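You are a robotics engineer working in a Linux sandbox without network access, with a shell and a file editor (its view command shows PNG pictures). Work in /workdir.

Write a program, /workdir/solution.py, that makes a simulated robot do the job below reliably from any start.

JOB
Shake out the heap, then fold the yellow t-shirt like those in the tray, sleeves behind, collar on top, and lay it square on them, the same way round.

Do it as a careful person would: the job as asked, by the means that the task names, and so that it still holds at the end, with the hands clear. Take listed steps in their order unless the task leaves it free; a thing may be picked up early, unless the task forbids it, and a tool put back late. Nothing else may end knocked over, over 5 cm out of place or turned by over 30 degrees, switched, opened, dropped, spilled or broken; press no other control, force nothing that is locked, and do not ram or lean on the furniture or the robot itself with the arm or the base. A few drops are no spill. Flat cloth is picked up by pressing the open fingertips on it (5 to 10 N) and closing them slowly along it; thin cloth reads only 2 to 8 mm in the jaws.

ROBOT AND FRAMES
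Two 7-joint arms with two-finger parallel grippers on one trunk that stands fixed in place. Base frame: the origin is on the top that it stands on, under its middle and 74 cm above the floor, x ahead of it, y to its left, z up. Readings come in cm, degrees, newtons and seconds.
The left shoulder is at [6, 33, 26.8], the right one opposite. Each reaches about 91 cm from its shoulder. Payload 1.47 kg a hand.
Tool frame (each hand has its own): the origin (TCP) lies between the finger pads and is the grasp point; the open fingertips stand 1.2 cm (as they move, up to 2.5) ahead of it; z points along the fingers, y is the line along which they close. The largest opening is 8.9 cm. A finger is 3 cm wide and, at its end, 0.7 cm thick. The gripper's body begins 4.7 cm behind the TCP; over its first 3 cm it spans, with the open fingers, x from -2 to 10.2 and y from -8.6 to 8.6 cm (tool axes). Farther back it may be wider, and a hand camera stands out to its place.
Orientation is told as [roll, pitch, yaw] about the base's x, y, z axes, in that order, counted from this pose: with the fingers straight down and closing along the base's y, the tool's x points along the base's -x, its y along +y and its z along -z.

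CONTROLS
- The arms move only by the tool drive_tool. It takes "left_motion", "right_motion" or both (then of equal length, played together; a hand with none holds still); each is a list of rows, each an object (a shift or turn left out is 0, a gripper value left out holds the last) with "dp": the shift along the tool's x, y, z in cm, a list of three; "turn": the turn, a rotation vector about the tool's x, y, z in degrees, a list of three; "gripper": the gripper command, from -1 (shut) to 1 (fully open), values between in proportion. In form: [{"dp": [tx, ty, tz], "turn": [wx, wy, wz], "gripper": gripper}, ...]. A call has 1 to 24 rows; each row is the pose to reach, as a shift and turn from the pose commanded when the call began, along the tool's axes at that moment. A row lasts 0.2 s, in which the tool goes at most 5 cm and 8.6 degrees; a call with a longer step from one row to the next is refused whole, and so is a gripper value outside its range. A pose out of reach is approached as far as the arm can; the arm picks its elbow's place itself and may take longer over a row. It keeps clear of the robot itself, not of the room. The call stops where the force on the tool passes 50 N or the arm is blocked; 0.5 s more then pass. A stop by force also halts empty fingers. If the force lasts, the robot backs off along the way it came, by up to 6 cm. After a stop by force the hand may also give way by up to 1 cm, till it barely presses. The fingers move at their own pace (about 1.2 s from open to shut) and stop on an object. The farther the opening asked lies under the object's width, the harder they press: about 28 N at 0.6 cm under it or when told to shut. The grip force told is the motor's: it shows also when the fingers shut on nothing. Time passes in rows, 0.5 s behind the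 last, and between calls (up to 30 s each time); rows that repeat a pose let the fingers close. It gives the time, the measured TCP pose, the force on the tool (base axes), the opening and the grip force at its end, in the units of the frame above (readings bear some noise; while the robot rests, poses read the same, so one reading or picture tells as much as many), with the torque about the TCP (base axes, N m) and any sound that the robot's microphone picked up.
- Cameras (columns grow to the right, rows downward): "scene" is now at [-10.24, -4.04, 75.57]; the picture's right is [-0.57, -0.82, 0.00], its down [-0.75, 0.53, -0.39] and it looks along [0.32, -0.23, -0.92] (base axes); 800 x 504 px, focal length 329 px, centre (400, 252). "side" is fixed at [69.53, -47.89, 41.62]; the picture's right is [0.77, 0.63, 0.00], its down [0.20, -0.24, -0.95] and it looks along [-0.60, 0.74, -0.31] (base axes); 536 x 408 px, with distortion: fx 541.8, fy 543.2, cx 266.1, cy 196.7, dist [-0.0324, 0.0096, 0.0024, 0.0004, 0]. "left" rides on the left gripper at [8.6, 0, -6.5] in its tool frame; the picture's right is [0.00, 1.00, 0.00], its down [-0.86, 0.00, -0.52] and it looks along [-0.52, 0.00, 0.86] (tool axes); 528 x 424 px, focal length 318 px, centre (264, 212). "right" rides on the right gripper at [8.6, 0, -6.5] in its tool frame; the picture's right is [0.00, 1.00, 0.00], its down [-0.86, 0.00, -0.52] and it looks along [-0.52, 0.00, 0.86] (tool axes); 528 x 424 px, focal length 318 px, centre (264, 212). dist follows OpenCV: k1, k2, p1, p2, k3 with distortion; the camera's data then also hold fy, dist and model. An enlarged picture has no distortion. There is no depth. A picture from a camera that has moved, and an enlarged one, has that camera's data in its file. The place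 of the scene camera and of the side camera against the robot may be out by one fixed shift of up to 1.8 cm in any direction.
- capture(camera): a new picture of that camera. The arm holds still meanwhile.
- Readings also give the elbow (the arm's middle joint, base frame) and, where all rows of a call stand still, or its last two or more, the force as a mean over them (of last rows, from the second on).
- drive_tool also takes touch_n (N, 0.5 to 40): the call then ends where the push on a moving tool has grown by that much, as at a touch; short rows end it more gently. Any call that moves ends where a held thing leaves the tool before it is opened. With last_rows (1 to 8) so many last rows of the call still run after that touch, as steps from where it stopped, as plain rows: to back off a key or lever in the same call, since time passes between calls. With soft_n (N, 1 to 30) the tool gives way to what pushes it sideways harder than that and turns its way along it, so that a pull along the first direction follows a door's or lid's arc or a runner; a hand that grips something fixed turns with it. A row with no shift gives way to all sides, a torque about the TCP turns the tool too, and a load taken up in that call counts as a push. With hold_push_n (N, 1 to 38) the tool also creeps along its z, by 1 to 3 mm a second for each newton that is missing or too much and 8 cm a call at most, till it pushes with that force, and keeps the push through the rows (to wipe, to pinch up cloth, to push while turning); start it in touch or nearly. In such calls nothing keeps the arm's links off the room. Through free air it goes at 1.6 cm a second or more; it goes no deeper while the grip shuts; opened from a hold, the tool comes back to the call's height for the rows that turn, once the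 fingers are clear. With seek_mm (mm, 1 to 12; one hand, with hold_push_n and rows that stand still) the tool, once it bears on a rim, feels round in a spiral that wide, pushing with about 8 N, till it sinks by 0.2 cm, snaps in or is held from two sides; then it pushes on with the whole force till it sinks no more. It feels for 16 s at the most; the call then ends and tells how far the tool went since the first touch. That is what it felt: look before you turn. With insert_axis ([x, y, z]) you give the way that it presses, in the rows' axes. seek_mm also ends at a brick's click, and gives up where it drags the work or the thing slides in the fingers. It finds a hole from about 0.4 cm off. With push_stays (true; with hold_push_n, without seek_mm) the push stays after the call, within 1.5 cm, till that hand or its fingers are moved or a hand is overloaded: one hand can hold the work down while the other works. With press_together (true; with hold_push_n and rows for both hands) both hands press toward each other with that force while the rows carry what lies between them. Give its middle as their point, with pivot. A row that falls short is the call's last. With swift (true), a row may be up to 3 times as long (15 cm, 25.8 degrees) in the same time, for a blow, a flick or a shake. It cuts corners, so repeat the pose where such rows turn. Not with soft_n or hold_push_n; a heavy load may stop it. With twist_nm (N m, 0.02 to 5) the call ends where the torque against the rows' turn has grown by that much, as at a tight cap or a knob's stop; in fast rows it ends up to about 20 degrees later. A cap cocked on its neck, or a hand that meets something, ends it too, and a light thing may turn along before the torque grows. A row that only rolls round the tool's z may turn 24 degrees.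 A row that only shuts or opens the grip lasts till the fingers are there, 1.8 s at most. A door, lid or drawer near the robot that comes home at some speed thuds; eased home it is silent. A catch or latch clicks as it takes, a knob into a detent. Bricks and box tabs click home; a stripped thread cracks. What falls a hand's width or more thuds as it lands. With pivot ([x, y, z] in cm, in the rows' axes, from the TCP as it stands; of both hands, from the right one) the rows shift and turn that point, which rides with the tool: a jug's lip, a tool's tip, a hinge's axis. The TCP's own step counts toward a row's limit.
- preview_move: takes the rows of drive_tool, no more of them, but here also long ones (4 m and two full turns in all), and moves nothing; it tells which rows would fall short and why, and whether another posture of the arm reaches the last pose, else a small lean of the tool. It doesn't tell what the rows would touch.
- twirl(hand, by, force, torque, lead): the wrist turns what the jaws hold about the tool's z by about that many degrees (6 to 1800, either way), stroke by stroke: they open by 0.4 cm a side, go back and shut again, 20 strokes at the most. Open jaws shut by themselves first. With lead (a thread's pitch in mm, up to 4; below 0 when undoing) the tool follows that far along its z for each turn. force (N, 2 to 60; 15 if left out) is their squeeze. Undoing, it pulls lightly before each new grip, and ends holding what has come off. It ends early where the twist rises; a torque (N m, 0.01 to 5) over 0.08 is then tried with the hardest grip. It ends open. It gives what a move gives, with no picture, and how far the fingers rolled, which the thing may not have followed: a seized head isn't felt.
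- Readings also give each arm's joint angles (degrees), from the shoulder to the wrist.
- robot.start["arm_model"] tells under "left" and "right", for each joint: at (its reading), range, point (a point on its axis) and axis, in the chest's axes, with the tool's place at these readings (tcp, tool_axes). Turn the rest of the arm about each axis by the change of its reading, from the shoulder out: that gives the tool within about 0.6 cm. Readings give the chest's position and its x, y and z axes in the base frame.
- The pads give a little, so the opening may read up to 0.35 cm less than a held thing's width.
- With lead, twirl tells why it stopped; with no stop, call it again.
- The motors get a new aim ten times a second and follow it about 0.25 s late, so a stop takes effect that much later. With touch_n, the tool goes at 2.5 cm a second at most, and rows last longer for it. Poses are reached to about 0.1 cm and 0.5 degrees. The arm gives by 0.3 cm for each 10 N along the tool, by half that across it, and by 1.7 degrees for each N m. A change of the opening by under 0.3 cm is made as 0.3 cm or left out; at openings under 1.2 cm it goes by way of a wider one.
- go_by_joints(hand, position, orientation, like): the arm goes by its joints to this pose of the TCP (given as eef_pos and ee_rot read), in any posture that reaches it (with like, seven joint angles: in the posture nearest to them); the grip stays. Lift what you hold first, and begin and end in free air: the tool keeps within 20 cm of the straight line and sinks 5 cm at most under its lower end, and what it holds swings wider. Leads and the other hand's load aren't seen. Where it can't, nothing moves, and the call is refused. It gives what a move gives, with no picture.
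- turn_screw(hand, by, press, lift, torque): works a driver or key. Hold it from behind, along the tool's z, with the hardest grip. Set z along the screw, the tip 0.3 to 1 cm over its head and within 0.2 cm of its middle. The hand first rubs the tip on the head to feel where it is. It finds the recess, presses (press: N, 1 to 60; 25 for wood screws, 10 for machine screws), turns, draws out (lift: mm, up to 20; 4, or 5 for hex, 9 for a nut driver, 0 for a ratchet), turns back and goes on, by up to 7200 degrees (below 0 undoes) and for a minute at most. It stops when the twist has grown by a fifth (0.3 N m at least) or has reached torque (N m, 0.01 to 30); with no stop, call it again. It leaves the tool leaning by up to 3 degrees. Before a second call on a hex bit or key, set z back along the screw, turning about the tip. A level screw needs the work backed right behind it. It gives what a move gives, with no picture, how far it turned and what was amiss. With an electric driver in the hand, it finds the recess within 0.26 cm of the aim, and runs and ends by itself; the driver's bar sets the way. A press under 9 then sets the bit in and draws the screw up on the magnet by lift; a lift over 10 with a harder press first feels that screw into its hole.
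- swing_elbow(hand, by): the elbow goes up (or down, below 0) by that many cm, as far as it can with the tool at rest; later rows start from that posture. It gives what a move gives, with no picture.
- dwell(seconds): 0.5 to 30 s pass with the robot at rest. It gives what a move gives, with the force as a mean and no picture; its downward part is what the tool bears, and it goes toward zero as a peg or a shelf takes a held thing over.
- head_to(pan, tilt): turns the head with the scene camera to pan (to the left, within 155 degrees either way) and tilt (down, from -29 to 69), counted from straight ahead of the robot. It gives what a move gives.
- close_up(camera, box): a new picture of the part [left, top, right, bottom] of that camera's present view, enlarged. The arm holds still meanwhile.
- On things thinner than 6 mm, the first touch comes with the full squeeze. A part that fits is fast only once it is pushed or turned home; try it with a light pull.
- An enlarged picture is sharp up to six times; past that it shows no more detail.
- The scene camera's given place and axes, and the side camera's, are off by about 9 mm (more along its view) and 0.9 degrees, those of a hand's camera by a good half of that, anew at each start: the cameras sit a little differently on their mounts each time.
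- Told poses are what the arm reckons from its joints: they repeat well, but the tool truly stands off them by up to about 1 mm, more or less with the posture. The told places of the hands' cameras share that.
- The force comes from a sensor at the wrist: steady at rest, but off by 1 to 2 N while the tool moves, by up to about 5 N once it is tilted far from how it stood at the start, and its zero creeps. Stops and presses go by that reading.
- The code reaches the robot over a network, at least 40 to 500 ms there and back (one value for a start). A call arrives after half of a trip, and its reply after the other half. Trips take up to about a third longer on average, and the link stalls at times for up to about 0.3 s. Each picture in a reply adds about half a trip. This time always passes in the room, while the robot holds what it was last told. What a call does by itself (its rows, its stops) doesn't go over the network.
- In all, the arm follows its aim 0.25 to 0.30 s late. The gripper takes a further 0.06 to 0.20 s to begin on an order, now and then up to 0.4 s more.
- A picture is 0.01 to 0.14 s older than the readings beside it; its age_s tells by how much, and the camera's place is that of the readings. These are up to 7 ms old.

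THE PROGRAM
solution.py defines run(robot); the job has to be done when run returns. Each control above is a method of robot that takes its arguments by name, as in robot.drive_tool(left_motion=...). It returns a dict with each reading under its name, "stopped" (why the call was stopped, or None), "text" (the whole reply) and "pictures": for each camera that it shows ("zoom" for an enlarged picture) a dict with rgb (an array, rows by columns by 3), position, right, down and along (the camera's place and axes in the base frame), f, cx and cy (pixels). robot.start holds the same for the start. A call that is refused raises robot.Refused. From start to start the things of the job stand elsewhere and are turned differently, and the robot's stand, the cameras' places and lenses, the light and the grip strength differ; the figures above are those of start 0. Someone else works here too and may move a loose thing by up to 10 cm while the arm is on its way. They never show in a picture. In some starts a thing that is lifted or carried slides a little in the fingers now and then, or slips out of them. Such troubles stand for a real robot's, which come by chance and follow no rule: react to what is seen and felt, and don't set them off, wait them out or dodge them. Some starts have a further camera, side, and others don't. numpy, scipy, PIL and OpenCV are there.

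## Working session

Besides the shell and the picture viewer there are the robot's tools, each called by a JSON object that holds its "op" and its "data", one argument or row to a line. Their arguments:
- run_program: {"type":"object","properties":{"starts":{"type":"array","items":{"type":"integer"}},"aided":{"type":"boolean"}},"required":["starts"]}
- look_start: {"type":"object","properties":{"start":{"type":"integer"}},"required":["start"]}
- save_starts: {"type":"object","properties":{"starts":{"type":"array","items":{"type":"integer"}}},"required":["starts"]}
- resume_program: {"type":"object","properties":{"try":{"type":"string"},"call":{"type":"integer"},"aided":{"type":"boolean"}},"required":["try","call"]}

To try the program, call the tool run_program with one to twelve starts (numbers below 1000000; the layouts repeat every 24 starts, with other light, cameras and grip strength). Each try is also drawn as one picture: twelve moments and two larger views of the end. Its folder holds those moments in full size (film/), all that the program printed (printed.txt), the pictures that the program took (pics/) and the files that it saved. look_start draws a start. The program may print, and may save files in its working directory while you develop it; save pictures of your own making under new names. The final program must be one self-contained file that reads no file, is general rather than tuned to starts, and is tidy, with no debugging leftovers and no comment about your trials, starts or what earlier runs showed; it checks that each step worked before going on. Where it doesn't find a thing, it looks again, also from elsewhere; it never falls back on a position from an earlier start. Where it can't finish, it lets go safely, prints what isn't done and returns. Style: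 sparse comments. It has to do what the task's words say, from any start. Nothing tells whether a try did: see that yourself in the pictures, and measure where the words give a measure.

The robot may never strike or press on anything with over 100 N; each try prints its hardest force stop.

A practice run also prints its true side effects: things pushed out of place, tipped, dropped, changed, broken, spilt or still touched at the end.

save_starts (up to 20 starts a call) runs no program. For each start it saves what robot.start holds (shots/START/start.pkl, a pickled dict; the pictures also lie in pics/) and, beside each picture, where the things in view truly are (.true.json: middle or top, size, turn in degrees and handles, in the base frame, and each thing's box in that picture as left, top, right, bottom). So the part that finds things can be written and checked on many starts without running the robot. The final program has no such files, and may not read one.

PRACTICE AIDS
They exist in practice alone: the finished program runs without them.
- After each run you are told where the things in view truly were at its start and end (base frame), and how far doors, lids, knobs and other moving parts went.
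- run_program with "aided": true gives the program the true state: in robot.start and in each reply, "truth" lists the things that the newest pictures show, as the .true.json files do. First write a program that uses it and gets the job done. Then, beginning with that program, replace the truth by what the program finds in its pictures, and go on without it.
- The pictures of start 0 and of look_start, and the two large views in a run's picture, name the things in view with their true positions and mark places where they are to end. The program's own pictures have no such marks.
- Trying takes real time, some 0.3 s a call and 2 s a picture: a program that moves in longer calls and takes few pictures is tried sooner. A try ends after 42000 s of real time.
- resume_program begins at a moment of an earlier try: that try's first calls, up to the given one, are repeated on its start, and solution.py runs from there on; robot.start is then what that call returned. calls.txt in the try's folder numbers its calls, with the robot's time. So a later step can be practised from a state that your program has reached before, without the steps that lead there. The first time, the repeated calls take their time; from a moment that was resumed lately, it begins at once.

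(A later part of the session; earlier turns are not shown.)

```bash
cd /workdir && cat src/a_motion.py
```

```text
"""Shake out a heaped t-shirt, fold it and stack it on the pile in the tray.

Units are cm, degrees and newtons, in the robot's base frame.
"""
import contextlib
import itertools
import re

import cv2
import numpy as np
from scipy import ndimage
from scipy.optimize import least_squares
from scipy.spatial import cKDTree
from scipy.spatial.transform import Rotation

HANDS = ("left", "right")
OTHER = {"left": "right", "right": "left"}
SIDE = {"left": 1, "right": -1}
SHOULDER = {hand: np.array([6.0, 33.0 * SIDE[hand], 26.8]) for hand in HANDS}
UPPER_ARM, FOREARM, WRIST_OFFSET, HAND_LENGTH = 29.8, 35.1, 7.6, 24.7
FULL_OPENING = 8.9
TOOL_DOWN = np.diag([-1.0, 1.0, -1.0])

# A pose is [x, y, z, heading of the tool's x, lean of the wrist to x and to y, opening].
XY, Z, HEADING, LEAN, OPENING = slice(0, 2), 2, 3, slice(4, 6), 6


class Setback(Exception):
    """A step did not work; the job can go on from a fresh look."""


class OutOfReach(Setback):
    """The arms cannot do a move; nothing has been moved."""


class TrayMoved(Setback):
    """The pile's colour shows beside its known place."""


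class Spoilt(Exception):
    """The shirt has to be shaken out again."""


class GiveUp(Exception):
    """The job cannot be finished."""


def unit(vector):
    vector = np.asarray(vector, float)
    return vector / np.maximum(np.linalg.norm(vector, axis=-1, keepdims=True), 1e-9)


def length(vector):
    return np.linalg.norm(vector, axis=-1)


def direction(angle):
    return np.stack([np.cos(np.radians(angle)), np.sin(np.radians(angle))], -1)


def bearing(vector):
    vector = np.asarray(vector, float)
    return np.degrees(np.arctan2(vector[..., 1], vector[..., 0]))


def wrap(angle):
    return (angle + 180) % 360 - 180


def lifted(xy, z):
    xy = np.asarray(xy, float)
    return np.concatenate([xy, np.full(xy.shape[:-1] + (1,), float(z))], -1)


def pose(xy, z, heading, lean=(0, 0), opening=0.0):
    return np.array([xy[0], xy[1], z, heading, lean[0], lean[1], opening], float)


def altered(base, xy=None, z=None, heading=None, lean=None, opening=None):
    result = base.copy()
    for index, value in ((XY, xy), (Z, z), (HEADING, heading), (LEAN, lean), (OPENING, opening)):
        if value is not None:
            result[index] = value
    return result


def tool_axes(poses):
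    lean = np.radians(length(poses[..., LEAN]))[..., None]
    tool_z = -np.concatenate([np.sin(lean) * unit(poses[..., LEAN]), np.cos(lean)], -1)
    tool_x = unit(np.cross(tool_z, lifted(direction(poses[..., HEADING] + 90), 0)))
    return np.stack([tool_x, np.cross(tool_z, tool_x), tool_z], -1)


def tip_reach(opening):
    """How far the fingertips stand ahead of the TCP."""
    return 5.5 * np.sqrt(1 - (opening / 11 - 0.164) ** 2) - 3.0


def at_tips(poses, sign=1):
    """Poses of the TCP as poses of the point between the fingertips, or back with sign -1."""
    result = np.array(poses, float)
    result[..., :3] += sign * tip_reach(result[..., OPENING:]) * tool_axes(result)[..., 2]
    return result


def azimuth(hand, xy):
    """Bearing from the shoulder, continuous on the way through the robot's middle."""
    inward = -70 * SIDE[hand]
    return wrap(bearing(np.asarray(xy)[..., :2] - SHOULDER[hand][:2]) - inward) + inward


def rest_pose(hand, behind=False):
    x, y, z = (-20, 27, 34) if behind else (30, 50, 24)
    return pose((x, y * SIDE[hand]), z, azimuth(hand, (x, y * SIDE[hand])), opening=3.0)


def swing(hand, start, goal, count=6):
    """Way points from start to goal round the arm's own column, tucked in where they pass the mast."""
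    def polar(at):
        return np.r_[azimuth(hand, at), length(at[XY] - SHOULDER[hand][:2]), at[2:]]

    knots, marks = [polar(start), polar(goal)], [0, 1]
    behind = [abs(knot[0]) > 105 for knot in knots]
    if behind[0] != behind[1]:
        turns = [knot[HEADING] - knot[0] for knot in knots]
        for share, angle in zip((1 / 3, 2 / 3), (135, 75) if behind[0] else (75, 135)):
            angle *= -SIDE[hand]
            knots.insert(-1, pose((angle, 19.5), max(start[Z], goal[Z]), angle + np.interp(share, (0, 1), turns),
                                  opening=goal[OPENING]))
        marks = np.linspace(0, 1, 4)
    way = np.stack([np.interp(np.linspace(0, 1, count + 1)[1:], marks, column) for column in np.transpose(knots)], -1)
    way[:, XY] = SHOULDER[hand][:2] + way[:, 1:2] * direction(way[:, 0])
    return list(way)


def subdivide(ways, step, turn):
    """Cuts the hands' ways (start included) into common rows."""
    ways = {hand: np.array(way) for hand, way in ways.items()}
    need = 1e-3
    for way in ways.values():
        change = np.diff(way, axis=0)
        axes = tool_axes(way[:-1] + np.multiply.outer(np.linspace(0, 1, 13), change))
        cosines = (np.sum(axes[1:] * axes[:-1], axis=(-1, -2)) - 1) / 2
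        angle = 12 * np.degrees(np.arccos(np.clip(cosines, -1, 1))).max(0)
        need = np.maximum(need, np.maximum(length(change[:, :3]) / step, angle / turn))
    marks = np.concatenate([i + np.arange(1, n + 1) / n for i, n in enumerate(np.ceil(need))])
    return {hand: np.stack([np.interp(marks, np.arange(len(way)), column) for column in way.T], -1)
            for hand, way in ways.items()}


def arm_spheres(hand, poses):
    """A rough sphere model of the arm with its elbow up, and its margin to the joint limits."""
    axes = tool_axes(poses)
    tool_x, tool_y, tool_z = axes[..., 0], axes[..., 1], axes[..., 2]
    tcp, shoulder = poses[:, :3], SHOULDER[hand]
    top = tcp - HAND_LENGTH * tool_z
    outward = unit((top - shoulder) * (1, 1, 0))
    across = np.cross((0, 0, 1), outward)
    offset = unit(np.cross(across, tool_z))
    for _ in range(2):
        wrist = top + WRIST_OFFSET * offset
        span = length(wrist - shoulder)[:, None]
        line = unit(wrist - shoulder)
        foot = np.clip((span ** 2 + UPPER_ARM ** 2 - FOREARM ** 2) / (2 * span), -29, 29)
        up = unit(np.cross(line, across))
        elbow = shoulder + foot * line + np.sqrt(UPPER_ARM ** 2 - foot ** 2) * up
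        forearm = unit(elbow - wrist)
        forearm = unit(forearm + 0.23 * np.cross(across, forearm))
        offset = unit(forearm - tool_z * np.sum(forearm * tool_z, -1, keepdims=True) + 0.1 * offset)
    roll = np.degrees(np.arccos(np.clip(-np.sum(offset * tool_x, -1), -1, 1)))
    roll = np.maximum(roll, np.abs(poses[:, HEADING] - azimuth(hand, top)) - 30)
    bend = np.degrees(np.arccos(np.clip(-np.sum(forearm * tool_z, -1), -1, 1)))
    downward = np.degrees(np.arcsin(np.clip(np.sum(np.cross(forearm, across) * tool_z, -1), -1, 1)))
    limits = np.min([span[:, 0] - 12.5, 64.5 - span[:, 0], (172 - roll) / 6, (bend - 10) / 3,
                     downward / 3 + 1, (200 - np.abs(azimuth(hand, top))) / 3], axis=0)
    body = tcp - 8 * tool_z
    spheres = [(tcp, 2.5), (body + 4 * tool_y, 3.5), (body - 4 * tool_y, 3.5),
               (body + 10 * tool_x, 2.8), (tcp - 16 * tool_z, 4.5), (top, 5), (wrist, 5.5)]
    spheres += [(wrist + share * (elbow - wrist), 5.5) for share in (0.25, 0.5, 0.75, 1)]
    spheres += [((elbow + shoulder) / 2, 7)]
    return np.stack([np.c_[centre, np.full(len(poses), radius)] for centre, radius in spheres], 1), limits


MAST = np.array([(0, 0, 2, 4.8), (3, 0, 8, 3), (-7, 0, 6, 4), (-12.2, 0, 76.5, 6)]
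                + [(np.interp(z, (12, 28, 42, 56, 70), (-0.4, -5, -7.3, -6.9, -13.4)), 0, z,
                    np.interp(z, (12, 28, 42, 56, 70), (1.4, 2.3, 0.1, 6.2, 3.1))) for z in range(12, 70, 5)])
MAST_BERTH = np.outer((0, 0, 0, 0, 0, -0.9, 2.2, 2, -0.7, -1, 5.5, 0), (0, 0, 0, 1))
COLUMNS = {hand: np.array([(*SHOULDER[hand][:2], z, r) for z, r in ((2, 6.5), (10, 6), (18, 6), (27, 9))])
           for hand in HANDS}
LEANS = np.vstack([(0, 0)] + [size * direction(np.arange(count) * 360 / count)
                              for size, count in ((9, 8), (18, 12), (28, 12), (42, 12), (60, 12))])


def gap(spheres, others):
    spheres, others = spheres[..., :, None, :].astype(np.float32), others[..., None, :, :].astype(np.float32)
    apart = np.sqrt(sum((spheres[..., axis] - others[..., axis]) ** 2 for axis in range(3)))
    return (apart - spheres[..., 3] - others[..., 3]).min(axis=(-1, -2))


def arm_room(hand, poses):
    """The arm's spheres, and its least room in cm to the trunk, the table and the joint limits."""
    spheres, limits = arm_spheres(hand, poses.reshape(-1, 7))
    height = (spheres[:, 1:, 2] - spheres[:, 1:, 3]).min(1)
    room = np.min([limits, 2 * height - 3, gap(spheres + MAST_BERTH, MAST), gap(spheres, COLUMNS[OTHER[hand]]),
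                   gap(spheres[:, :6], COLUMNS[hand])], axis=0)
    return spheres.reshape(poses.shape[:-1] + (-1, 4)), room.reshape(poses.shape[:-1])


def cheapest_chain(costs, changes):
    total, trail = costs[0], []
    for cost in costs[1:]:
        trail.append((total + changes).argmin(1))
        total = (total + changes).min(1) + cost
    chain = [total.argmin()]
    for before in trail[::-1]:
        chain.append(before[chain[-1]])
    return chain[::-1]


class Posture:
    """The leans open to one hand along a way of its fingertips; the first pose is kept as it is."""

    def __init__(self, hand, tips):
        options = np.repeat(np.array(tips)[:, None], len(LEANS), 1)
        pinching = (options[..., Z] < 4) & (options[..., OPENING] > 3.5)
        closing = direction(options[..., HEADING] + 90)
        rocking = np.sum(closing * LEANS, -1)
        options[..., LEAN] += LEANS - (pinching * np.clip(rocking, -7, 7))[..., None] * closing
        self.options = at_tips(options.reshape(-1, 7), -1).reshape(options.shape)
        self.spheres, self.room = arm_room(hand, self.options)
        askew = pinching * ((rocking / 13) ** 4 + (length(LEANS) / 30) ** 4)
        self.unfit = askew > 3.5
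        self.effort = length(LEANS) / 60 + (length(LEANS) / 60) ** 2 + askew + 12 * self.unfit
        self.effort[0, 1:] = 1e6
        self.doubt = 1.5 * pinching[:, :1]

    def choose(self, other=None):
        room = self.room if other is None else np.minimum(self.room, gap(self.spheres, other[:, None]))
        costs = self.effort + np.maximum(3 + self.doubt - room, 0) ** 2 / 2
        self.chain = np.arange(len(costs)), cheapest_chain(costs, (length(LEANS - LEANS[:, None]) / 25) ** 2)
        self.way, self.margins, self.cost = self.options[self.chain], room[self.chain], costs[self.chain][1:].sum()
        return self.spheres[self.chain]

    def distrust(self, index):
        """Asks for more room round a pose that the arm turned out not to reach."""
        self.doubt[max(index - 1, 1):index + 2] += 2
        self.effort[index, self.chain[1][index]] += 10


class Route:
    """Ways for the hands' postures, cut into stages, with the tools leant so that the arms keep clear."""

    def __init__(self, starts, postures, counts):
        self.starts, self.postures, self.counts = starts, postures, counts
        spheres = {hand: postures[hand].choose() if hand in postures else arm_room(hand, starts[hand][None])[0]
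                   for hand in HANDS}
        for hand in [*postures, *postures][:2 * len(postures) - 1]:
            spheres[hand] = postures[hand].choose(spheres[OTHER[hand]])
        cuts = np.cumsum([1, *counts])
        self.ways = {hand: posture.way for hand, posture in postures.items()}
        self.stages = [{hand: list(way[start:end]) for hand, way in self.ways.items()}
                       for start, end in zip(cuts, cuts[1:])]
        self.margin = min(posture.margins[1:].min() for posture in postures.values())
        self.cost = sum(posture.cost for posture in postures.values())

    def resembles(self, other):
        return self.ways.keys() == other.ways.keys() and self.counts == other.counts and all(
            np.median(length(way[:, :4] - other.ways[hand][:, :4])) < 10 for hand, way in self.ways.items())

    def replanned(self):
        return Route(self.starts, self.postures, self.counts)

    def landmarks(self, count):
        """The indices of the poses that best describe the route."""
        points = np.hstack([way[:, :6] * (1, 1, 1, 0.15, 0.4, 0.4) for way in self.ways.values()])
        kept = list(range(len(points)))
        while len(kept) > count + 1:
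            before, at, after = points[kept[:-2]], points[kept[1:-1]], points[kept[2:]]
            del kept[1 + np.argmin(length(at - before) + length(after - at) - 0.9 * length(after - before))]
        return kept[1:]


class Arms:
    """Moves the hands along ways, which are lists of poses, one list a hand."""

    def __init__(self, robot):
        self.robot = robot
        self.state = robot.start
        self.opening = {hand: self.width(hand) for hand in HANDS}

    def call(self, name, **arguments):
        reply = getattr(self.robot, name)(**arguments)
        if "left_eef_pos" in reply:
            self.state = reply
        return reply

    def width(self, hand):
        return self.state[hand + "_width"]

    def force(self, hand):
        return np.array(self.state[hand + "_ft_force"], float)

    def at(self, hand):
        """The commanded pose: the measured one less what the arm gives under its load."""
        turn = Rotation.from_euler("xyz", self.state[hand + "_ee_rot"], degrees=True)
        axes = turn.as_matrix() @ TOOL_DOWN
        position = np.array(self.state[hand + "_eef_pos"]) - 0.025 * self.force(hand)
        lean = unit(-axes[:2, 2]) * np.degrees(np.arccos(np.clip(-axes[2, 2], -1, 1)))
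        near = azimuth(hand, position) + SIDE[hand] * self.state[hand + "_joint angles"][6]
        return pose(position, position[2], near + wrap(bearing(axes[:, 0]) - near), lean, self.opening[hand])

    def motions(self, rows):
        result = {}
        for hand, poses in rows.items():
            start = self.at(hand)
            frame = tool_axes(start)
            shifts = (poses[:, :3] - start[:3]) @ frame
            turns = Rotation.from_matrix(frame.T @ tool_axes(poses)).as_rotvec(degrees=True)
            grips = np.clip(2 * poses[:, OPENING] / FULL_OPENING - 1, -1, 1)
            result[hand + "_motion"] = [{"dp": dp.tolist(), "turn": turn.tolist(), "gripper": float(grip)}
                                        for dp, turn, grip in zip(shifts, turns, grips)]
        return result

    def follow(self, ways, step=4.0, **options):
        """Step is the travel a row; longer ones are run swiftly. A row that falls short is skipped."""
        if step > 4.2:
            options["swift"] = True
        skips = 0
        while any(len(way) for way in ways.values()):
            rows = subdivide({hand: [self.at(hand), *way] for hand, way in ways.items()},
                             step, min(2.2 * step, 22) if step > 4.2 else 7.0)
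            total = len(next(iter(rows.values())))
            count = -(-total // -(-total // 24))
            try:
                reply = self.call("drive_tool", **self.motions({hand: rows[hand][:count] for hand in rows}), **options)
            except self.robot.Refused as refusal:
                raise Setback(f"a move was refused: {refusal}")
            short = re.search(r"out of reach[^:]*: row (\d+)", reply["text"])
            if short and int(short[1]) < count:
                count, skips = int(short[1]), skips + 1
            self.opening.update({hand: poses[count - 1, OPENING] for hand, poses in rows.items()})
            if reply["stopped"] and "touch_n" in options:
                return
            if reply["stopped"] or skips > 6:
                raise Setback(reply["stopped"] or "the way is out of reach")
            ways = {hand: poses[count:] for hand, poses in rows.items()}
        if any(length(self.at(hand)[XY] - poses[-1, XY]) > 2 for hand, poses in rows.items()):
            raise Setback("a hand did not arrive")

    def vetted(self, route, tries=6):
        """The route, replanned till the robot's own preview finds it in reach, or None."""
        for _ in range(tries):
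            route = route.replanned()
            marks = route.landmarks(24)
            rows = {hand: way[marks] for hand, way in route.ways.items()}
            try:
                reply = self.call("preview_move", **self.motions(rows))
            except self.robot.Refused:
                return route if route.margin > 0 else None
            short = re.findall(r"(left|right) hand would fall short: row (\d+)", reply["text"])
            if not short:
                return route
            for hand, row in short:
                print("short", hand, marks[int(row) - 1], route.ways[hand][marks[int(row) - 1]], route.postures[hand].margins[marks[int(row) - 1]])  # DEV
                route.postures[hand].distrust(marks[int(row) - 1])
        return None

    def poses(self):
        return {hand: self.at(hand) for hand in HANDS}

    def tip(self, hand):
        return at_tips(self.at(hand))

    def route(self, tips):
        postures = {hand: Posture(hand, [self.tip(hand), *way]) for hand, way in tips.items()}
        return Route(self.poses(), postures, [len(next(iter(tips.values())))])

    def park(self, behind, hands=HANDS):
        """Takes the hands out of the camera's way, elbows up and wrists unwound."""
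        goals = {hand: rest_pose(hand, behind) for hand in hands}
        far = [hand for hand in hands if length(self.at(hand)[:4] - goals[hand][:4]) > 3]
        while far:
            ways = {hand: swing(hand, self.tip(hand), at_tips(goals[hand])) for hand in far}
            route = self.route(ways)
            if route.margin < 2:
                route = max([route] + [self.route({hand: ways[hand]}) for hand in far], key=lambda r: r.margin)
            try:
                self.follow(route.stages[0], 9.0)
            except Setback:
                pass
            far = [hand for hand in far if hand not in route.stages[0]]
        for hand, goal in goals.items():
            angles = self.state[hand + "_joint angles"]
            if max(abs(angles[2]), abs(angles[4])) > 25 or length(self.at(hand)[:4] - goal[:4]) > 10:
                self.go_by_joints(hand, goal, (-SIDE[hand] * goal[HEADING], -35, 0, 140, 0, 75, 0))

    def spare_mast(self, hand):
        """Swings the elbow of an arm that reaches past the mast away from it."""
        angles = np.array(self.state[hand + "_joint angles"])
        turn = min(angles[2] + 12, 158 - angles[0])
        if angles[0] > 90 and abs(self.state[hand + "_elbow"][1]) < 27.5 and turn > 8:
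            self.go_by_joints(hand, self.at(hand), angles + turn * np.array([1, 0, -1, 0, 0, 0, 0]))

    def go_by_joints(self, hand, goal, like):
        orientation = Rotation.from_matrix(tool_axes(goal) @ TOOL_DOWN).as_euler("xyz", degrees=True)
        with contextlib.suppress(self.robot.Refused):
            self.call("go_by_joints", hand=hand, position=goal[:3].tolist(), orientation=orientation.tolist(),
                      like=[float(angle) for angle in like])
```

```bash
cd /workdir && cat src/c_moves.py
```

```text
class Grip:
    """A pinch at the cloth's edge: one finger stays on the cloth, the other sweeps the edge in."""

    def __init__(self, edge, normal, depth=2.1, lean=4.0, z=0.7):
        self.normal, self.lean, self.z = unit(normal), lean, z
        self.point = np.asarray(edge) - depth * self.normal
        self.opening = depth + 2.2

    def headings(self, hand):
        middle = azimuth(hand, self.point)
        turns = wrap(bearing(self.normal) + np.array([90, -90]) - middle)
        return middle + turns[np.abs(turns) < 168]

    def descent(self, heading):
        xy = self.point + self.normal * self.opening / 2
        return [pose(xy, self.z + height, heading, self.lean * self.normal, self.opening) for height in (11, 3.5, 1, 0)]


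class Move:
    """Grips, and stages of fingertip poses to follow from them, whose headings count from the grips'."""

    def __init__(self, grips, *stages):
        self.grips, self.stages = grips, stages

    def routes(self, starts):
        def posture(hand, heading):
            start, descent = at_tips(starts[hand]), self.grips[hand].descent(heading)
            onward = [altered(tip, heading=tip[HEADING] + heading) for stage in self.stages for tip in stage[hand]]
            return Posture(hand, [start] + swing(hand, start, descent[0]) + descent[1:] + onward)

        counts = [6, 1, 2] + [len(next(iter(stage.values()))) for stage in self.stages]
        choices = [[posture(hand, heading) for heading in grip.headings(hand)] for hand, grip in self.grips.items()]
        return [Route(starts, dict(zip(self.grips, postures)), counts) for postures in itertools.product(*choices)]


def fold_arc(start, end, height, raised=0.7, turn=0.0):
    """The way of an edge, held at the height raised, that is folded over from start to end."""
    shares = np.linspace(0, 1, 9)[1:]
    rise = 0.37 * length(end - start) * np.abs(np.sin(np.pi * shares)) ** 0.9 * (1 - 0.3 * shares)
    heights = np.maximum(0.7 + shares * (height - 0.7) + rise, raised + shares * (height - raised))
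    return [pose(start + share * (end - start), z, min(2 * share, 1) * turn) for share, z in zip(shares, heights)]


def drawing(start, shift):
    """Draws the cloth along by its edge, which is held higher than the tray's rim."""
    return [pose(start + share * shift, z, 0) for share, z in ((0.15, 2.5), (0.5, DRAW_HEIGHT), (1, DRAW_HEIGHT))]


# Distance from the end and height, as shares of the hanging length, that lay cloth down without a ruck.
LAYING = np.array([(1, 1.02), (0.78, 0.82), (0.52, 0.55), (0.28, 0.28), (0.1, 0.09), (0, 0)])
SHAKING = np.array([(8, -3), (8, -3), (-4, 1), (-4, 1)] * 2 + [(0, 0)] * 2)
DIAGONAL, DRAG, DRAW, DRAW_HEIGHT = 48, 6, 9, 5


def trailing(hand, start, line, turn):
    """One hand lifts the shirt clear from its start, then lays it out along the line's v."""
    rise = [altered(start, z=z) for z in (max(start[Z], 35), DIAGONAL + 11)]
    lay = [pose(line.place((0, DRAG + along)), 3 + up, turn) for along, up in LAYING * DIAGONAL]
    return ({hand: [start] + rise + swing(hand, rise[-1], altered(lay[0], z=DIAGONAL + 8))},
            {hand: lay + [pose(line.origin, 1.5, turn)]})


def unwound(at, trail):
    """Shifts a pose along the trailing cloth by the length that its lean winds round the fingertips."""
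    return altered(at, xy=at[XY] + 1.15 * np.radians(at[LEAN] @ trail) * trail)


def dragging(hand, grip, line):
    """Laying the shirt against the way that the gripped edge faced turns it over."""
    swung = azimuth(hand, line.place((0, DIAGONAL))) - azimuth(hand, grip.point)
    turn = swung + np.clip(wrap(line.angle - bearing(grip.normal) - swung), -100, 100)
    return Move({hand: grip}, *trailing(hand, pose(grip.point - 2 * grip.normal, 14, 0), line, turn))


class Hanger:
    """Two hands, the first on the side of -u, that hold cloth which hangs down from them by drop."""

    def __init__(self, points, width, drop, goal):
        self.sides = dict(zip(points, (-1, 1)))
        self.width, self.drop, self.goal, self.height = width, drop, goal, drop + 8
        self.spread = length(np.subtract(*points.values()))
        frame = between(*points.values())
        self.frame = Frame(frame.origin, goal.angle + wrap(frame.angle - goal.angle))

    def ways(self, stations):
        """Each station is a frame, a height and the hands' distance."""
        return {hand: [pose(frame.place((side * width / 2, 0)), z, frame.angle - self.frame.angle)
                       for frame, z, width in stations] for hand, side in self.sides.items()}

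    def lift(self, along):
        return self.ways([(self.frame.toward(self.goal.moved(along), far), high * self.height,
                           self.spread + far * (self.width - self.spread))
                          for far, high in ((0.08, 0.2), (0.25, 0.5), (0.5, 0.8), (0.75, 0.95), (1, 1))])

    def peel(self, along):
        """Up and over the cloth, then round to the goal."""
        up = [(self.frame.moved(far * self.drop), high * self.height, self.width)
              for far, high in ((0.05, 0.14), (0.28, 0.38), (0.6, 0.68), (0.7, 1))]
        return self.ways(up + [(up[-1][0].toward(self.goal.moved(along), share), self.height + 1, self.width)
                               for share in (0.25, 0.5, 0.75, 1)])

    def shake(self, along):
        return self.ways([(self.goal.moved(along + far), self.height + up, self.width) for far, up in SHAKING])

    def lay(self, trail, z=1.0):
        """Down to the goal; trail is the share of the cloth that is drawn out along its v, or against it."""
        return self.ways([(self.goal.moved(trail * far), z + up, self.width) for far, up in LAYING * self.drop])


class Ground:
    """Finds where on the table the shirt has room and the hands can work upright."""

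    def __init__(self, table, behind):
        self.table = table
        self.angle = 180 if behind else 0
        self.sides = dict(zip(HANDS[::-1] if behind else HANDS, (-1, 1)))
        self.frame = Frame((0, 0), self.angle)
        points = self.frame.place(grid((-48, 49), (0, 91), 3.0))
        self.leans = {}
        for hand in HANDS:
            tips = np.zeros(points.shape[:2] + (len(LEANS), 7))
            tips[..., XY], tips[..., LEAN] = points[:, :, None], LEANS
            tips[..., HEADING] = azimuth(hand, points)[..., None]
            room = arm_room(hand, at_tips(tips.reshape(-1, 7), -1))[1].reshape(tips.shape[:-1])
            self.leans[hand] = np.min(length(LEANS) + 6 * np.maximum(3 - room, 0), -1)

    def effort(self, hand, xy):
        cells = (self.frame.local(np.atleast_2d(xy)) + (48, 0)).T / 3
        return (ndimage.map_coordinates(self.leans[hand], cells, order=1, cval=200) / 15) ** 2

    def crowding(self, xy):
        return np.sum(np.maximum([1 - self.table.inside(xy).min(), 1.5 - self.table.clear(xy).min()], 0) ** 2)

    def folding_places(self):
        """The frames where the shirt is spread, hem toward the robot, and where its first fold draws it to."""
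        near = -int(np.sign(self.frame.local(self.table.pile.frame.origin)[0]) < 0) or 1
        crossing = next(hand for hand, side in self.sides.items() if side == near)
        spread = np.vstack([BODY[::2], (22, 27), (-22, 27), (22, 36), (-22, 36)])
        drawn = np.c_[near * np.minimum(near * spread[:, 0], 13.5), spread[:, 1]]

        def twist(frame, hand, side):
            """Near its shoulder a hand on the hem has to turn its camera away from the other hand."""
            point = frame.place((7 * side, 0))
            turn = wrap(frame.angle - azimuth(hand, point)) - 90 * side
            return (max(abs(turn) - 148, 0) / 5) ** 2 * (length(point - SHOULDER[hand][:2]) < 40)

        def cost(frame):
            before = frame.moved(0, -near * DRAW)
            return (self.crowding(before.place(spread)) + self.crowding(frame.place(drawn))
                    + ((frame.angle - self.angle) / 30) ** 2 + (self.frame.local(frame.origin)[0] / 30) ** 2
                    + min(self.effort(crossing, frame.place((-16 * near, 3)))[0], 4)
                    + sum(self.effort(hand, frame.place(np.array([(8, -3), (7, 37)]) * (side, 1))).sum()
                          + self.effort(hand, before.place((side * 13.5, 0)))[0] + twist(frame, hand, side)
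                          for hand, side in self.sides.items()))

        origins = self.frame.place(grid((-18, 19), (15, 31), 1.5)).reshape(-1, 2)
        best = min((Frame(origin, self.angle + turn) for origin in origins for turn in range(-24, 25, 6)), key=cost)
        return best.moved(0, -near * DRAW), best

    def turning_place(self):
        """A crosswise frame for the shirt, in which either hand reaches either end of the hem."""
        def cost(frame):
            work = frame.place([(-13.5, 0), (13.5, 0)])
            return (self.crowding(frame.place(BODY[::2])) + sum(self.effort(hand, work).sum() for hand in HANDS)
                    + (length(self.frame.local(frame.place((0, 20))) - (0, 38)) / 20) ** 2)

        origins = self.frame.place(grid((-24, 25), (26, 52), 2.0)).reshape(-1, 2)
        return min((Frame(origin, self.angle + turn) for origin in origins for turn in (-90, 90)), key=cost)

    def dragging_line(self, hand):
        """The frame where this hand ends with the shirt trailing along v, toward the other hand."""
        footprint = np.vstack([grid((-10, 11), (12, 58), 5.0).reshape(-1, 2), (-4, -2), (4, -2)])

        def cost(line):
            return (self.crowding(line.place(footprint))
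                    + self.effort(hand, line.place([(0, 0), (0, DIAGONAL + DRAG)])).sum() / 2
                    + self.effort(OTHER[hand], line.place([(-7, 45), (7, 45)])).sum()
                    + (length(self.frame.local(line.place((0, 24))) - (0, 40)) / 20) ** 2)

        middles = self.frame.place(grid((-18, 19), (30, 60), 3.0)).reshape(-1, 2)
        return min((Frame(middle, self.angle + self.sides[hand] * turn).moved(-24)
                    for middle in middles for turn in range(60, 136, 10)), key=cost)


class Handler:
    """Takes hold of cloth, moves it and lets it go."""

    def __init__(self, arms):
        self.arms = arms
        self.failed = []

    def holds(self, hand):
        return self.arms.opening[hand] < 1 and self.arms.width(hand) > 0.055

    def check(self, hands):
        if not all(self.holds(hand) and self.arms.width(hand) < 2.2 for hand in hands):
            raise Setback("the cloth is not in the fingers")

    def choose(self, moves, margin):
        """The easiest of the moves that the arms can do with the fingers upright enough to pinch."""
        plans = [(move, route) for move in moves for route in move.routes(self.arms.poses()) if route.margin > margin]
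        plans.sort(key=lambda plan: plan[1].cost + 30 * sum(map(plan[1].resembles, self.failed)))
        for move, route in plans[:5]:
            route = self.arms.vetted(route)
            if route and not any(posture.unfit[posture.chain].any() for posture in route.postures.values()):
                print("take margin", route.margin, {h[0]: w[-1] for h, w in route.stages[2].items()})  # DEV
                return move, route
        raise OutOfReach("the cloth is out of reach")

    def take(self, moves, margin, confirm=lambda: None):
        """Pinches the cloth, if confirm finds it still in place, and gives the ways of the move's stages."""
        move, route = self.choose(moves, margin)
        self.failed.append(route)
        self.arms.follow(route.stages[0], 8.0)
        for hand in move.grips:
            self.arms.spare_mast(hand)
        confirm()
        self.arms.follow(route.stages[1], 8.0)
        confirm()
        self.arms.follow(route.stages[2], touch_n=12)
        if any(self.arms.tip(hand)[Z] > grip.z + 1.5 for hand, grip in move.grips.items()):
            raise Setback("the fingers met something above the cloth")
        closing = {}
        for hand, grip in move.grips.items():
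            at = self.arms.at(hand)
            shut = at_tips(altered(at_tips(at), xy=grip.point, opening=0), -1)
            closing[hand] = [at + share * (altered(shut, z=at[Z]) - at) for share in np.r_[0, np.linspace(0, 1, 7)]]
        try:
            self.arms.follow(closing, hold_push_n=6)
        except Setback:
            self.arms.follow({hand: way[-1:] for hand, way in closing.items()})
        self.check(closing)
        self.failed.clear()
        print("widths", [self.arms.width(h) for h in closing])  # DEV
        return route.stages[3:]

    def carry(self, ways, step=4.0, **options):
        self.arms.follow(ways, step, **options)
        self.check(ways)

    def ways(self, *stages):
        """The ways for stages of fingertip poses whose headings count from the present ones."""
        def posture(hand):
            start = self.arms.tip(hand)
            onward = [altered(tip, heading=tip[HEADING] + start[HEADING]) for stage in stages for tip in stage[hand]]
            return Posture(hand, [start] + onward)

        postures = {hand: posture(hand) for hand in stages[0]}
        route = Route(self.arms.poses(), postures, [len(next(iter(stage.values()))) for stage in stages])
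        return (self.arms.vetted(route) or route).stages

    def release(self, wipes, play=1.9):
        """Opens the fingers by the play and strokes the pinched edge out along the given shifts."""
        tips = {}
        for hand, wipe in wipes.items():
            tip, opening = self.arms.tip(hand), self.arms.width(hand) + play
            hooked = max(-tip[LEAN] @ unit(wipe), 0) / 30
            tips[hand] = [pose(tip[XY] + far * np.asarray(wipe), tip[Z] + up + min(up, 1) * hooked, 0, opening=opening)
                          for far, up in ((0, 0.3), (0, 0.6), (0.6 - 0.15 * hooked, 1), (1, 3.3), (1, 11))]
        self.arms.follow(*self.ways(tips))

    def reach(self, tips, hands=HANDS):
        """Takes the hand that follows the fingertip poses best, either way round, to the first; gives the rest."""
        def route(hand, turn):
            way = [altered(tip, heading=tip[HEADING] + turn) for tip in tips]
            posture = Posture(hand, [self.arms.tip(hand)] + swing(hand, self.arms.tip(hand), way[0]) + way[1:])
            return Route(self.arms.poses(), {hand: posture}, [6, len(tips) - 1])

        routes = [route(hand, turn) for hand in hands for turn in range(-540, 541, 180)
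                  if abs(tips[0][HEADING] + turn - azimuth(hand, tips[0])) < 160]
        best = self.arms.vetted(min(routes, key=lambda route: route.cost))
        if best is None or best.margin < 0:
            raise OutOfReach("the cloth is out of reach")
        self.arms.follow(best.stages[0], 7.0)
        return best.stages[1]

    def pat(self, xy, heading, z):
        """Presses the cloth lightly down with the open fingertips."""
        way = self.reach([pose(xy, z + height, heading, opening=5) for height in (12, 5.5, 0.3)])
        (hand, (above, down)), = way.items()
        self.arms.follow({hand: [above]})
        self.arms.follow({hand: [down]}, touch_n=3)
        self.arms.follow({hand: [altered(above, z=above[Z] + 4)]})
```

```bash
cd /workdir && cat src/b_vision.py
```

```text
def disc(radius):
    return cv2.getStructuringElement(cv2.MORPH_ELLIPSE, (2 * max(int(radius), 1) + 1,) * 2)


def grid(x_range, y_range, step):
    return np.stack(np.meshgrid(np.arange(*x_range, step), np.arange(*y_range, step), indexing="ij"), -1)


class Frame:
    """A frame on the table: v runs along the given bearing, u to the right of it."""

    def __init__(self, origin, angle):
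        self.origin, self.angle = np.array(origin, float), float(angle)
        self.u, self.v = direction(angle - 90), direction(angle)

    def place(self, uv):
        return self.origin + np.asarray(uv, float) @ np.array([self.u, self.v])

    def local(self, xy):
        return (np.asarray(xy) - self.origin) @ np.array([self.u, self.v]).T

    def moved(self, along, across=0.0):
        return Frame(self.place((across, along)), self.angle)

    def toward(self, other, share):
        return Frame(self.origin + share * (other.origin - self.origin),
                     self.angle + share * (other.angle - self.angle))


def between(left, right):
    """The frame midway between two points, with u toward the right one."""
    return Frame((left + right) / 2, wrap(bearing(right - left) + 90))


class View:
    """A head camera picture; the correction is a turn and shift on the mount and a fixed shift."""

    def __init__(self, picture, correction, gains=1.0):
        self.picture, self.gains = picture, gains
        axes = np.array([picture[key] for key in ("right", "down", "along")]).T
        self.axes = axes @ Rotation.from_rotvec(correction[:3], degrees=True).as_matrix()
        self.position = picture["position"] + axes @ correction[3:6] + correction[6:]
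        self.focal, self.centre = picture["f"], np.array([picture["cx"], picture["cy"]])

    @property
    def rgb(self):
        return (self.picture["rgb"] * self.gains / 255).astype(np.float32)

    def project(self, points):
        local = (np.asarray(points, float) - self.position) @ self.axes
        return self.centre + self.focal * local[..., :2] / np.maximum(local[..., 2:], 1.0)

    def unproject(self, pixels, z):
        rays = lifted((np.asarray(pixels) - self.centre) / self.focal, 1) @ self.axes.T
        return (self.position + rays * (z - self.position[2]) / np.minimum(rays[..., 2:], -0.01))[..., :2]

    def scale(self, point):
        return self.focal / ((np.asarray(point) - self.position) @ self.axes[:, 2])

    def sample(self, image, points, outside=0.0):
        pixels = self.project(points)
        return ndimage.map_coordinates(image.astype(np.float32), [pixels[..., 1], pixels[..., 0]],
                                       order=1, cval=outside)

    def colours(self):
        hue, saturation, value = cv2.split(cv2.cvtColor(cv2.GaussianBlur(self.rgb, (0, 0), 1), cv2.COLOR_RGB2HSV))
        lit = value > 0.12
        return {"yellow": lit & (hue > 37) & (hue < 68) & (saturation > 0.35) & (hue + 30 * saturation > 60),
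                "shaded": lit & (hue > 31) & (hue < 68) & (hue + 30 * saturation > 56) & (saturation > 0.35),
                "green": lit & (hue > 85) & (hue < 175) & (saturation > 0.12),
                "blue": lit & (hue > 190) & (hue < 250) & (saturation > 0.25),
                "red": (value > 0.4) & ((hue < 18) | (hue > 345)) & (saturation > 0.53)}

    def blobs(self, mask, z):
        """The outlines on the plane z of the mask's patches."""
        contours, _ = cv2.findContours(mask.astype(np.uint8), cv2.RETR_EXTERNAL, cv2.CHAIN_APPROX_NONE)
        shapes = [self.unproject(contour[:, 0], z) for contour in contours if len(contour) > 40]
        return [Outline(shape) for shape in shapes if length(shape).max() < 130]


class Outline:
    """A closed anticlockwise curve on the table, evenly sampled."""
    STEP = 0.25

    def __init__(self, points, smooth=1.0):
        points = np.asarray(points, float)
        area = cv2.contourArea(points.astype(np.float32), oriented=True)
        closed = np.vstack([points, points[:1]])[::1 if area > 0 else -1]
        run = np.r_[0, np.cumsum(length(np.diff(closed, axis=0)))]
        marks = np.linspace(0, run[-1], max(int(run[-1] / self.STEP), 8), endpoint=False)
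        even = np.stack([np.interp(marks, run, column) for column in closed.T], -1)
        self.points = ndimage.gaussian_filter1d(even, smooth, axis=0, mode="wrap")
        self.area = abs(area)
        moments = cv2.moments(self.points.astype(np.float32))
        self.centre = np.array([moments["m10"], moments["m01"]]) / max(moments["m00"], 1e-6)
        self.normals = self.outward(0.75)
        self.tree = cKDTree(self.points)

    def ahead(self, distance):
        return np.roll(self.points, -int(round(distance / self.STEP)), axis=0)

    def outward(self, span):
        return unit(self.ahead(span) - self.ahead(-span))[:, ::-1] * (1, -1)

    def bends(self, span):
        """The turn at each point, positive at outer corners."""
        return wrap(bearing(self.ahead(span) - self.points) - bearing(self.points - self.ahead(-span)))

    def outside(self, points):
        """Signed distance, positive outside."""
        distance, index = self.tree.query(points)
        return distance * np.sign(np.sum((points - self.points[index]) * self.normals[index], -1) + 1e-9)


class Head:
    def __init__(self, arms):
        self.arms = arms
        self.correction, self.gains = np.zeros(9), np.ones(3)
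        self.sightings = []
        self.aim = self.wide = None

    def view(self, picture):
        return View(picture, self.correction, self.gains)

    def look(self, pan=0.0, tilt=62.0):
        if self.aim != (pan, tilt):
            self.arms.call("head_to", pan=float(pan), tilt=float(tilt))
            self.aim = (pan, tilt)
        self.wide = self.arms.call("capture", camera="scene")["pictures"]["scene"]
        return self.view(self.wide)

    def shows(self, xy):
        pixels = self.view(self.wide).project(lifted(xy, 0.6))
        return np.all((pixels > 3) & (pixels < np.array(self.wide["rgb"].shape[1::-1]) - 4))

    def zoom(self, points, border):
        """An enlarged view of the points with a border in cm."""
        view, points = self.view(self.wide), np.atleast_2d(points)
        size = np.array(self.wide["rgb"].shape[1::-1])
        pixels = view.project(points)
        extent = np.ptp(pixels, axis=0) + 2 * border * view.scale(points.mean(0))
        half = size * np.clip((extent / size).max(), 1 / 5.5, 0.98) / 2
        middle = np.clip((pixels.min(0) + pixels.max(0)) / 2, half, size - half)
        box = [int(edge) for edge in (*(middle - half), *(middle + half))]
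        return self.view(self.arms.call("close_up", camera="scene", box=box)["pictures"]["zoom"])

    def balance_white(self):
        """Takes the white of the robot's own shoulders as neutral."""
        view = View(self.wide, self.correction)
        spots = np.vstack([lifted(grid((-2, 2), (-2, 2), 0.25).reshape(-1, 2) + SHOULDER[hand][:2], 30)
                           for hand in HANDS])
        white = np.array([np.median(view.sample(channel, spots)) for channel in cv2.split(view.rgb)])
        self.gains = np.clip(white.mean() / np.maximum(white, 0.01), 0.8, 1.25)

    def sight_fingertips(self, hand):
        """Finds the shut black fingertips and refits the camera's correction to the sightings that agree."""
        at = self.arms.at(hand)
        view = self.zoom(at_tips(at)[:3], 7)
        clearness, pixel = find_fingertips(view, at)
        if clearness < 0.6:
            return
        self.sightings.append((clearness, view.picture, at_tips(at)[:3], pixel))
        self.sightings.sort(key=lambda sighting: -sighting[0])
        while True:
            self.correction = least_squares(lambda guess: np.r_[self.misses(guess).ravel() / 0.1, guess / 1.5],
                                            np.zeros(9)).x
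            if length(self.misses(self.correction)).max() < 0.25:
                return
            self.sightings.pop()

    def misses(self, correction):
        views = [(View(picture, correction), tip, pixel) for _, picture, tip, pixel in self.sightings]
        return np.array([(view.project(tip) - pixel) / view.scale(tip) for view, tip, pixel in views])


def find_fingertips(view, at):
    """How clearly the colourless fingertips stand out, and at which pixel."""
    tip = at_tips(at)[:3]
    scale, expected = view.scale(tip), view.project(tip)
    reach = int(4 * scale)

    def silhouette(back):
        corners = [(x * wide, y * thick, z) for x in (-1, 1) for y in (-1, 1)
                   for wide, thick, z in ((1.3, 0.6, 0), (1.55, 0.7, -0.3), (1.55, 0.7, -back))]
        pixels = view.project(tip + np.array(corners) @ tool_axes(at).T) - expected + reach
        hull = cv2.convexHull(np.round(16 * pixels).astype(np.int32))
        return cv2.fillConvexPoly(np.zeros((2 * reach + 1,) * 2, np.uint8), hull, 1, shift=4)

    inner = silhouette(1.5)
    rim = cv2.dilate(inner, disc(0.5 * scale)) & ~silhouette(5.0)
    rgb = cv2.GaussianBlur(view.rgb, (0, 0), 1.5)
    colour = np.log(np.clip(np.ptp(rgb, axis=-1) + 0.3 * np.maximum(rgb.max(-1) - 0.3, 0), 0.05, 0.16))
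    contrast = cv2.filter2D(colour, -1, rim / rim.sum() - inner / inner.sum())
    rows, columns = np.indices(contrast.shape)
    contrast[np.hypot(columns - expected[0], rows - expected[1]) > 4.5 * scale] = 0
    _, best, _, pixel = cv2.minMaxLoc(contrast)
    return best, np.array(pixel, float)


class Table:
    """The top's edges, where the wood's warm colour falls off, and the things on it as obstacles."""

    def __init__(self, ahead, astern=None):
        def edge(view, angle, span, nearest):
            red, _, blue = cv2.split(cv2.GaussianBlur(view.rgb, (0, 0), 1))
            warmth = 0.7 * np.log(np.maximum(red - blue, 0.04)) + 0.3 * np.log(red + 0.02)
            lines = view.sample(warmth, lifted(Frame((0, 0), angle).place(grid(span, (nearest, 110), 0.5)), 0), np.nan)
            drops = ndimage.correlate1d(lines, np.clip(np.arange(7, -8, -1), -3, 3) / 18, axis=1)
            drop = np.percentile(np.nan_to_num(drops), 45, axis=0)
            found = np.flatnonzero((drop > 0.17) & (drop == ndimage.maximum_filter1d(drop, 21)))
            return nearest + found[0] / 2 if len(found) else 110.0

        self.front = edge(ahead, 0, (-28, 28), 25)
        self.left = edge(ahead, 90, (24, min(self.front, 60) - 1), 36)
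        self.right = edge(ahead, -90, (1 - min(self.front, 60), -24), 36)
        self.back = edge(astern, 180, (-20, 20), 55) if astern else 5.0
        self.pile = None

    def inside(self, xy):
        x, y = np.moveaxis(xy, -1, 0)
        return np.min([self.front - x, self.back + x, self.left - y, self.right + y], axis=0)

    def clear(self, xy):
        """Distance from the tray, the arms' feet and the mast's foot."""
        xy = np.asarray(xy, float)
        beyond = np.abs(self.pile.frame.local(xy)) - self.pile.size / 2 - 3.3
        tray = length(np.maximum(beyond, 0)) + np.minimum(beyond.max(-1), 0)
        return np.min([tray, length(xy) - 5] + [length(xy - SHOULDER[hand][:2]) - 6.5 for hand in HANDS], axis=0)

    def admits(self, grip):
        """Whether the open fingers have room to come down."""
        fingers = [(u, v) for u in (-1.5, 1.5) for v in (-0.7, grip.opening + 0.7)]
        return self.clear(Frame(grip.point, bearing(grip.normal)).place(fingers)).min() > 0.3

    def pile_has_moved(self, view):
        local = grid((-24, 24), (-26, 26), 0.5).reshape(-1, 2)
        ring = self.pile.frame.place(local[(np.abs(local) - self.pile.size / 2).max(1) > 2.5])
        return np.sum(view.sample(view.colours()["green"], lifted(ring[self.inside(ring) > 3], PILE_TOP))) > 24


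class Packet:
    """The rectangle round a folded shirt; v points to the end nearest the given bearing."""

    def __init__(self, outline, near):
        def bulk(angle):
            sides = np.abs(outline.normals @ direction(angle)) < 0.3
            base = outline.normals @ direction(angle) < -0.95
            return wrap(4 * (bearing(outline.outward(2.5)[sides | base]) - angle)) / 4

        angle = cv2.minAreaRect(outline.points.astype(np.float32))[2]
        angle += 90 * round(wrap(near - angle) / 90)
        for _ in range(2):
            off = np.sort(bulk(angle))
            angle += off[len(off) // 5:len(off) - len(off) // 5].mean() if len(off) else 0
        local = Frame((0, 0), angle).local(outline.points)
        self.frame = Frame(Frame((0, 0), angle).place((local.min(0) + local.max(0)) / 2), angle)
        self.size = np.ptp(local, axis=0)
        self.outline = outline
        self.fill = outline.area / self.size.prod()

    def jut(self):
        """How far anything sticks out beyond the long sides."""
        u, v = self.frame.local(self.outline.points).T
        middle = abs(v) < 0.36 * self.size[1]
        return self.size[0] / 2 - min(abs(np.median(u[middle & (side * u > 0)])) for side in (-1, 1))

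    def is_like(self, pile):
        print("packet", self.frame.origin, self.frame.angle, self.size, self.fill, self.jut())  # DEV
        return np.abs(self.size - pile.size).max() < TOLERANCE and self.fill > 0.815 and self.jut() < 1.35


def find_pile(view, z):
    """The top shirt of the pile, with v toward its collar: the end with the neck's hollow."""
    mask = cv2.morphologyEx(view.colours()["green"].astype(np.uint8), cv2.MORPH_OPEN, disc(1))
    for outline in view.blobs(cv2.morphologyEx(mask, cv2.MORPH_CLOSE, disc(2)), z):
        _, size, angle = cv2.minAreaRect(outline.points.astype(np.float32))
        if min(size) > 14 and max(size) < 32 and outline.area > 0.75 * np.prod(size) and length(outline.centre) < 80:
            def hollow(packet):
                end = np.stack([np.linspace(-0.45, 0.45, 19), np.full(19, 0.5)], -1) * packet.size
                return outline.outside(packet.frame.place(end)).mean()
            lengthwise = angle + (90 if size[1] > size[0] else 0)
            return max((Packet(outline, lengthwise + turn) for turn in (0, 180)), key=hollow)
    return None


def find_shirt(view, table, z=0.6):
    """The shirt's outline; on the pile only its lit top counts, as the tray's wood resembles it in shade."""
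    colours = view.colours()
    scale = view.focal / 80
    sure = cv2.morphologyEx(colours["yellow"].astype(np.uint8), cv2.MORPH_OPEN, disc(0.4 * scale))
    near = cv2.distanceTransform(1 - sure, cv2.DIST_L2, 3) < 2.5 * scale
    yellow = near & (colours["shaded"] | colours["blue"] | colours["red"]) if z < PILE_TOP else sure
    yellow = cv2.morphologyEx(yellow.astype(np.uint8), cv2.MORPH_CLOSE, disc(0.25 * scale))
    yellow = cv2.morphologyEx(yellow, cv2.MORPH_OPEN, disc(0.25 * scale))
    found = [outline for outline in view.blobs(yellow, z) if outline.area > 80 and table.inside(outline.centre) > -8]

    def solid(outline):
        inner = outline.centre + np.multiply.outer((0.2, 0.4, 0.6), outline.points - outline.centre)
        return view.sample(sure, lifted(inner, z)).mean()

    return max((outline for outline in found if solid(outline) > 0.4), key=lambda o: o.area, default=None)


def hemmed(view, outline, z=0.6):
    """For each outline point, how clearly a stitch line runs along the edge a hem's width inside."""
    depths = np.arange(0.3, 2.8, 0.05)
    points = outline.points[:, None] - outline.outward(1.0)[:, None] * depths[:, None]
    profile = view.sample(np.log(view.rgb[..., :2].mean(-1) + 0.02), lifted(points, z))
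    profile = ndimage.gaussian_filter(profile, (1.2, 1.0), mode=("wrap", "nearest"))
    groove = np.minimum(profile[:, :-12], profile[:, 12:]) - profile[:, 6:-6]
    depth = groove[:, 6:32].max(1)
    stitched = (depth > 0.07) & (depth < 0.45) & (np.abs(outline.bends(1.0)) < 35)
    return ndimage.uniform_filter1d(stitched.astype(float), 21, mode="wrap")


HALF_SHIRT = np.array([(0, 0), (15.9, 0), (15.9, 27.5), (18.9, 26), (24.5, 35.2), (13.4, 40.6),
                       (6.2, 43), (4.8, 44), (0, 42)])
SHIRT = Outline(np.vstack([HALF_SHIRT, HALF_SHIRT[-2:0:-1] * (-1, 1)])).points[::4]
BODY = SHIRT[(np.abs(SHIRT[:, 0]) < 12.5) | (SHIRT[:, 1] < 24)]
PILE_TOP, TOLERANCE = 4.4, 2.3


class Sight:
    """The yellow shirt as one enlarged picture shows it."""

    def __init__(self, view, outline):
        self.view, self.outline = view, outline
        self.hemmed = hemmed(view, outline)

    def has_moved(self, view, table):
        """Whether a later view, in which the arms may hide some of the shirt, shows it elsewhere."""
        now = find_shirt(view, table)
        return now is not None and np.sum(self.outline.outside(now.points) > 1.8) * now.STEP > 8

    def on_pile(self, pile):
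        """The folded shirt on the pile; it is thickest at its fold, and its far edges are seen at their top."""
        outline, pixels = self.outline, self.view.project(lifted(self.outline.points, PILE_TOP + 2))
        thickness = np.interp(pile.frame.local(outline.points)[:, 1], (-9, 5, 12), (2.6, 2.0, 0.4))
        far = np.sum(outline.outward(3) * unit(outline.points - self.view.position[:2]), -1)
        heights = PILE_TOP + 0.3 + thickness * (0.6 + 0.4 * np.clip(2 * far, -1, 1))
        return Packet(Outline(self.view.unproject(pixels, heights[:, None])), pile.frame.angle)

    def chest_print(self):
        """The points, four to a square cm, at which the print on the chest shows."""
        points = grid((-30, 30), (-30, 30), 0.5).reshape(-1, 2) + self.outline.centre
        hull = Outline(cv2.convexHull(self.outline.points.astype(np.float32))[:, 0])
        points, colours = points[hull.outside(points) < 0], self.view.colours()
        return points[self.view.sample(colours["blue"] | colours["red"], lifted(points, 0.6)) > 0.5]

    def face_up(self):
        return len(self.chest_print()) > 45

    def cuffs(self):
        """For each outline point, how much it looks like the middle of a cuff that lies free."""
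        outline = self.outline
        normals = outline.outward(1.5)

        def recedes(start, end):
            return np.clip(np.sum(unit(outline.ahead(start) - outline.ahead(end)) * normals, -1), 0, 0.85) / 0.85

        free = np.max([(0.4 + recedes(span, span + 2.5)) * (0.4 + recedes(-span, -span - 2.5)) for span in (4, 5.5)], 0)
        straight = 1 / (1 + (outline.bends(2.0) / 45) ** 2)
        outlying = length(outline.points - outline.centre)
        outlying /= outlying.max()
        return ndimage.uniform_filter1d((self.hemmed + 0.2) * free / 2 * straight * outlying, 9, mode="wrap")

    def edge(self, index):
        return self.outline.points[index], self.outline.outward(1.5)[index]

    def edge_near(self, xy):
        return self.edge(self.outline.tree.query(xy)[1])

    def fit(self, frame, model, reach=6.0):
        """Slides the model onto the outline."""
        outline = self.outline
        for limit in np.geomspace(reach, 0.6, 24):
            points = frame.place(model)
            distance, index = outline.tree.query(points)
            weight = 1 / (1 + (distance / limit) ** 2)
            normals, arms = outline.normals[index], points - frame.origin
            slopes = np.c_[normals, np.radians(arms[:, 0] * normals[:, 1] - arms[:, 1] * normals[:, 0])]
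            gaps = np.sum((outline.points[index] - points) * normals, -1)
            step = np.linalg.lstsq(np.vstack([slopes * weight[:, None], np.eye(3) / 2]),
                                   np.r_[gaps * weight, 0, 0, 0], rcond=None)[0]
            frame = Frame(frame.origin + step[:2], frame.angle + step[2])
        return frame

    def misfit(self, frame, model):
        return np.abs(self.outline.outside(frame.place(model)))

    def hem_side(self, known=None):
        """The frame in the middle of a long, straight, hemmed stretch of the outline, if there is one."""
        outline, likely = self.outline, self.hemmed
        if known:
            likely = np.maximum(likely, np.all(np.abs(known.local(outline.points)) < (17, 2.5), -1))
        level = likely * (np.abs(outline.bends(3.0)) < 35)
        run = ndimage.uniform_filter1d(level, int(24 / outline.STEP), mode="wrap") * (np.abs(outline.bends(11)) < 30)
        middle = run.argmax()
        return Frame(outline.points[middle], bearing(-outline.outward(10)[middle])) if run[middle] > 0.55 else None

    def hem(self, known=None):
        """The shirt's frame and the two ends of its hem, if most of the hem lies straight."""
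        frame = self.hem_side(known)
        if frame is None:
            return None
        near = np.roll(self.outline.points, 90 - self.outline.tree.query(frame.origin)[1], axis=0)[:180]
        start, end = (np.argmax(frame.local(near) @ (side, -1)) for side in (-1, 1))
        frame = between(near[start], near[end])
        straight = np.abs(frame.local(near[start:end])[:, 1]).max(initial=0) < 2.8
        return (frame, near[[start, end]]) if straight and 21 < length(near[end] - near[start]) < 35 else None

    def outermost(self, frame, side, low, high):
        """The u, counted outward, and the v of the cloth's farthest point to one side between two heights."""
        local = frame.local(self.outline.points) * (side, 1)
        return max(local[(local[:, 1] > low) & (local[:, 1] < high)].tolist(), default=(0, low))

    def extent(self, frame, side, low, high):
        return self.outermost(frame, side, low, high)[0]
```

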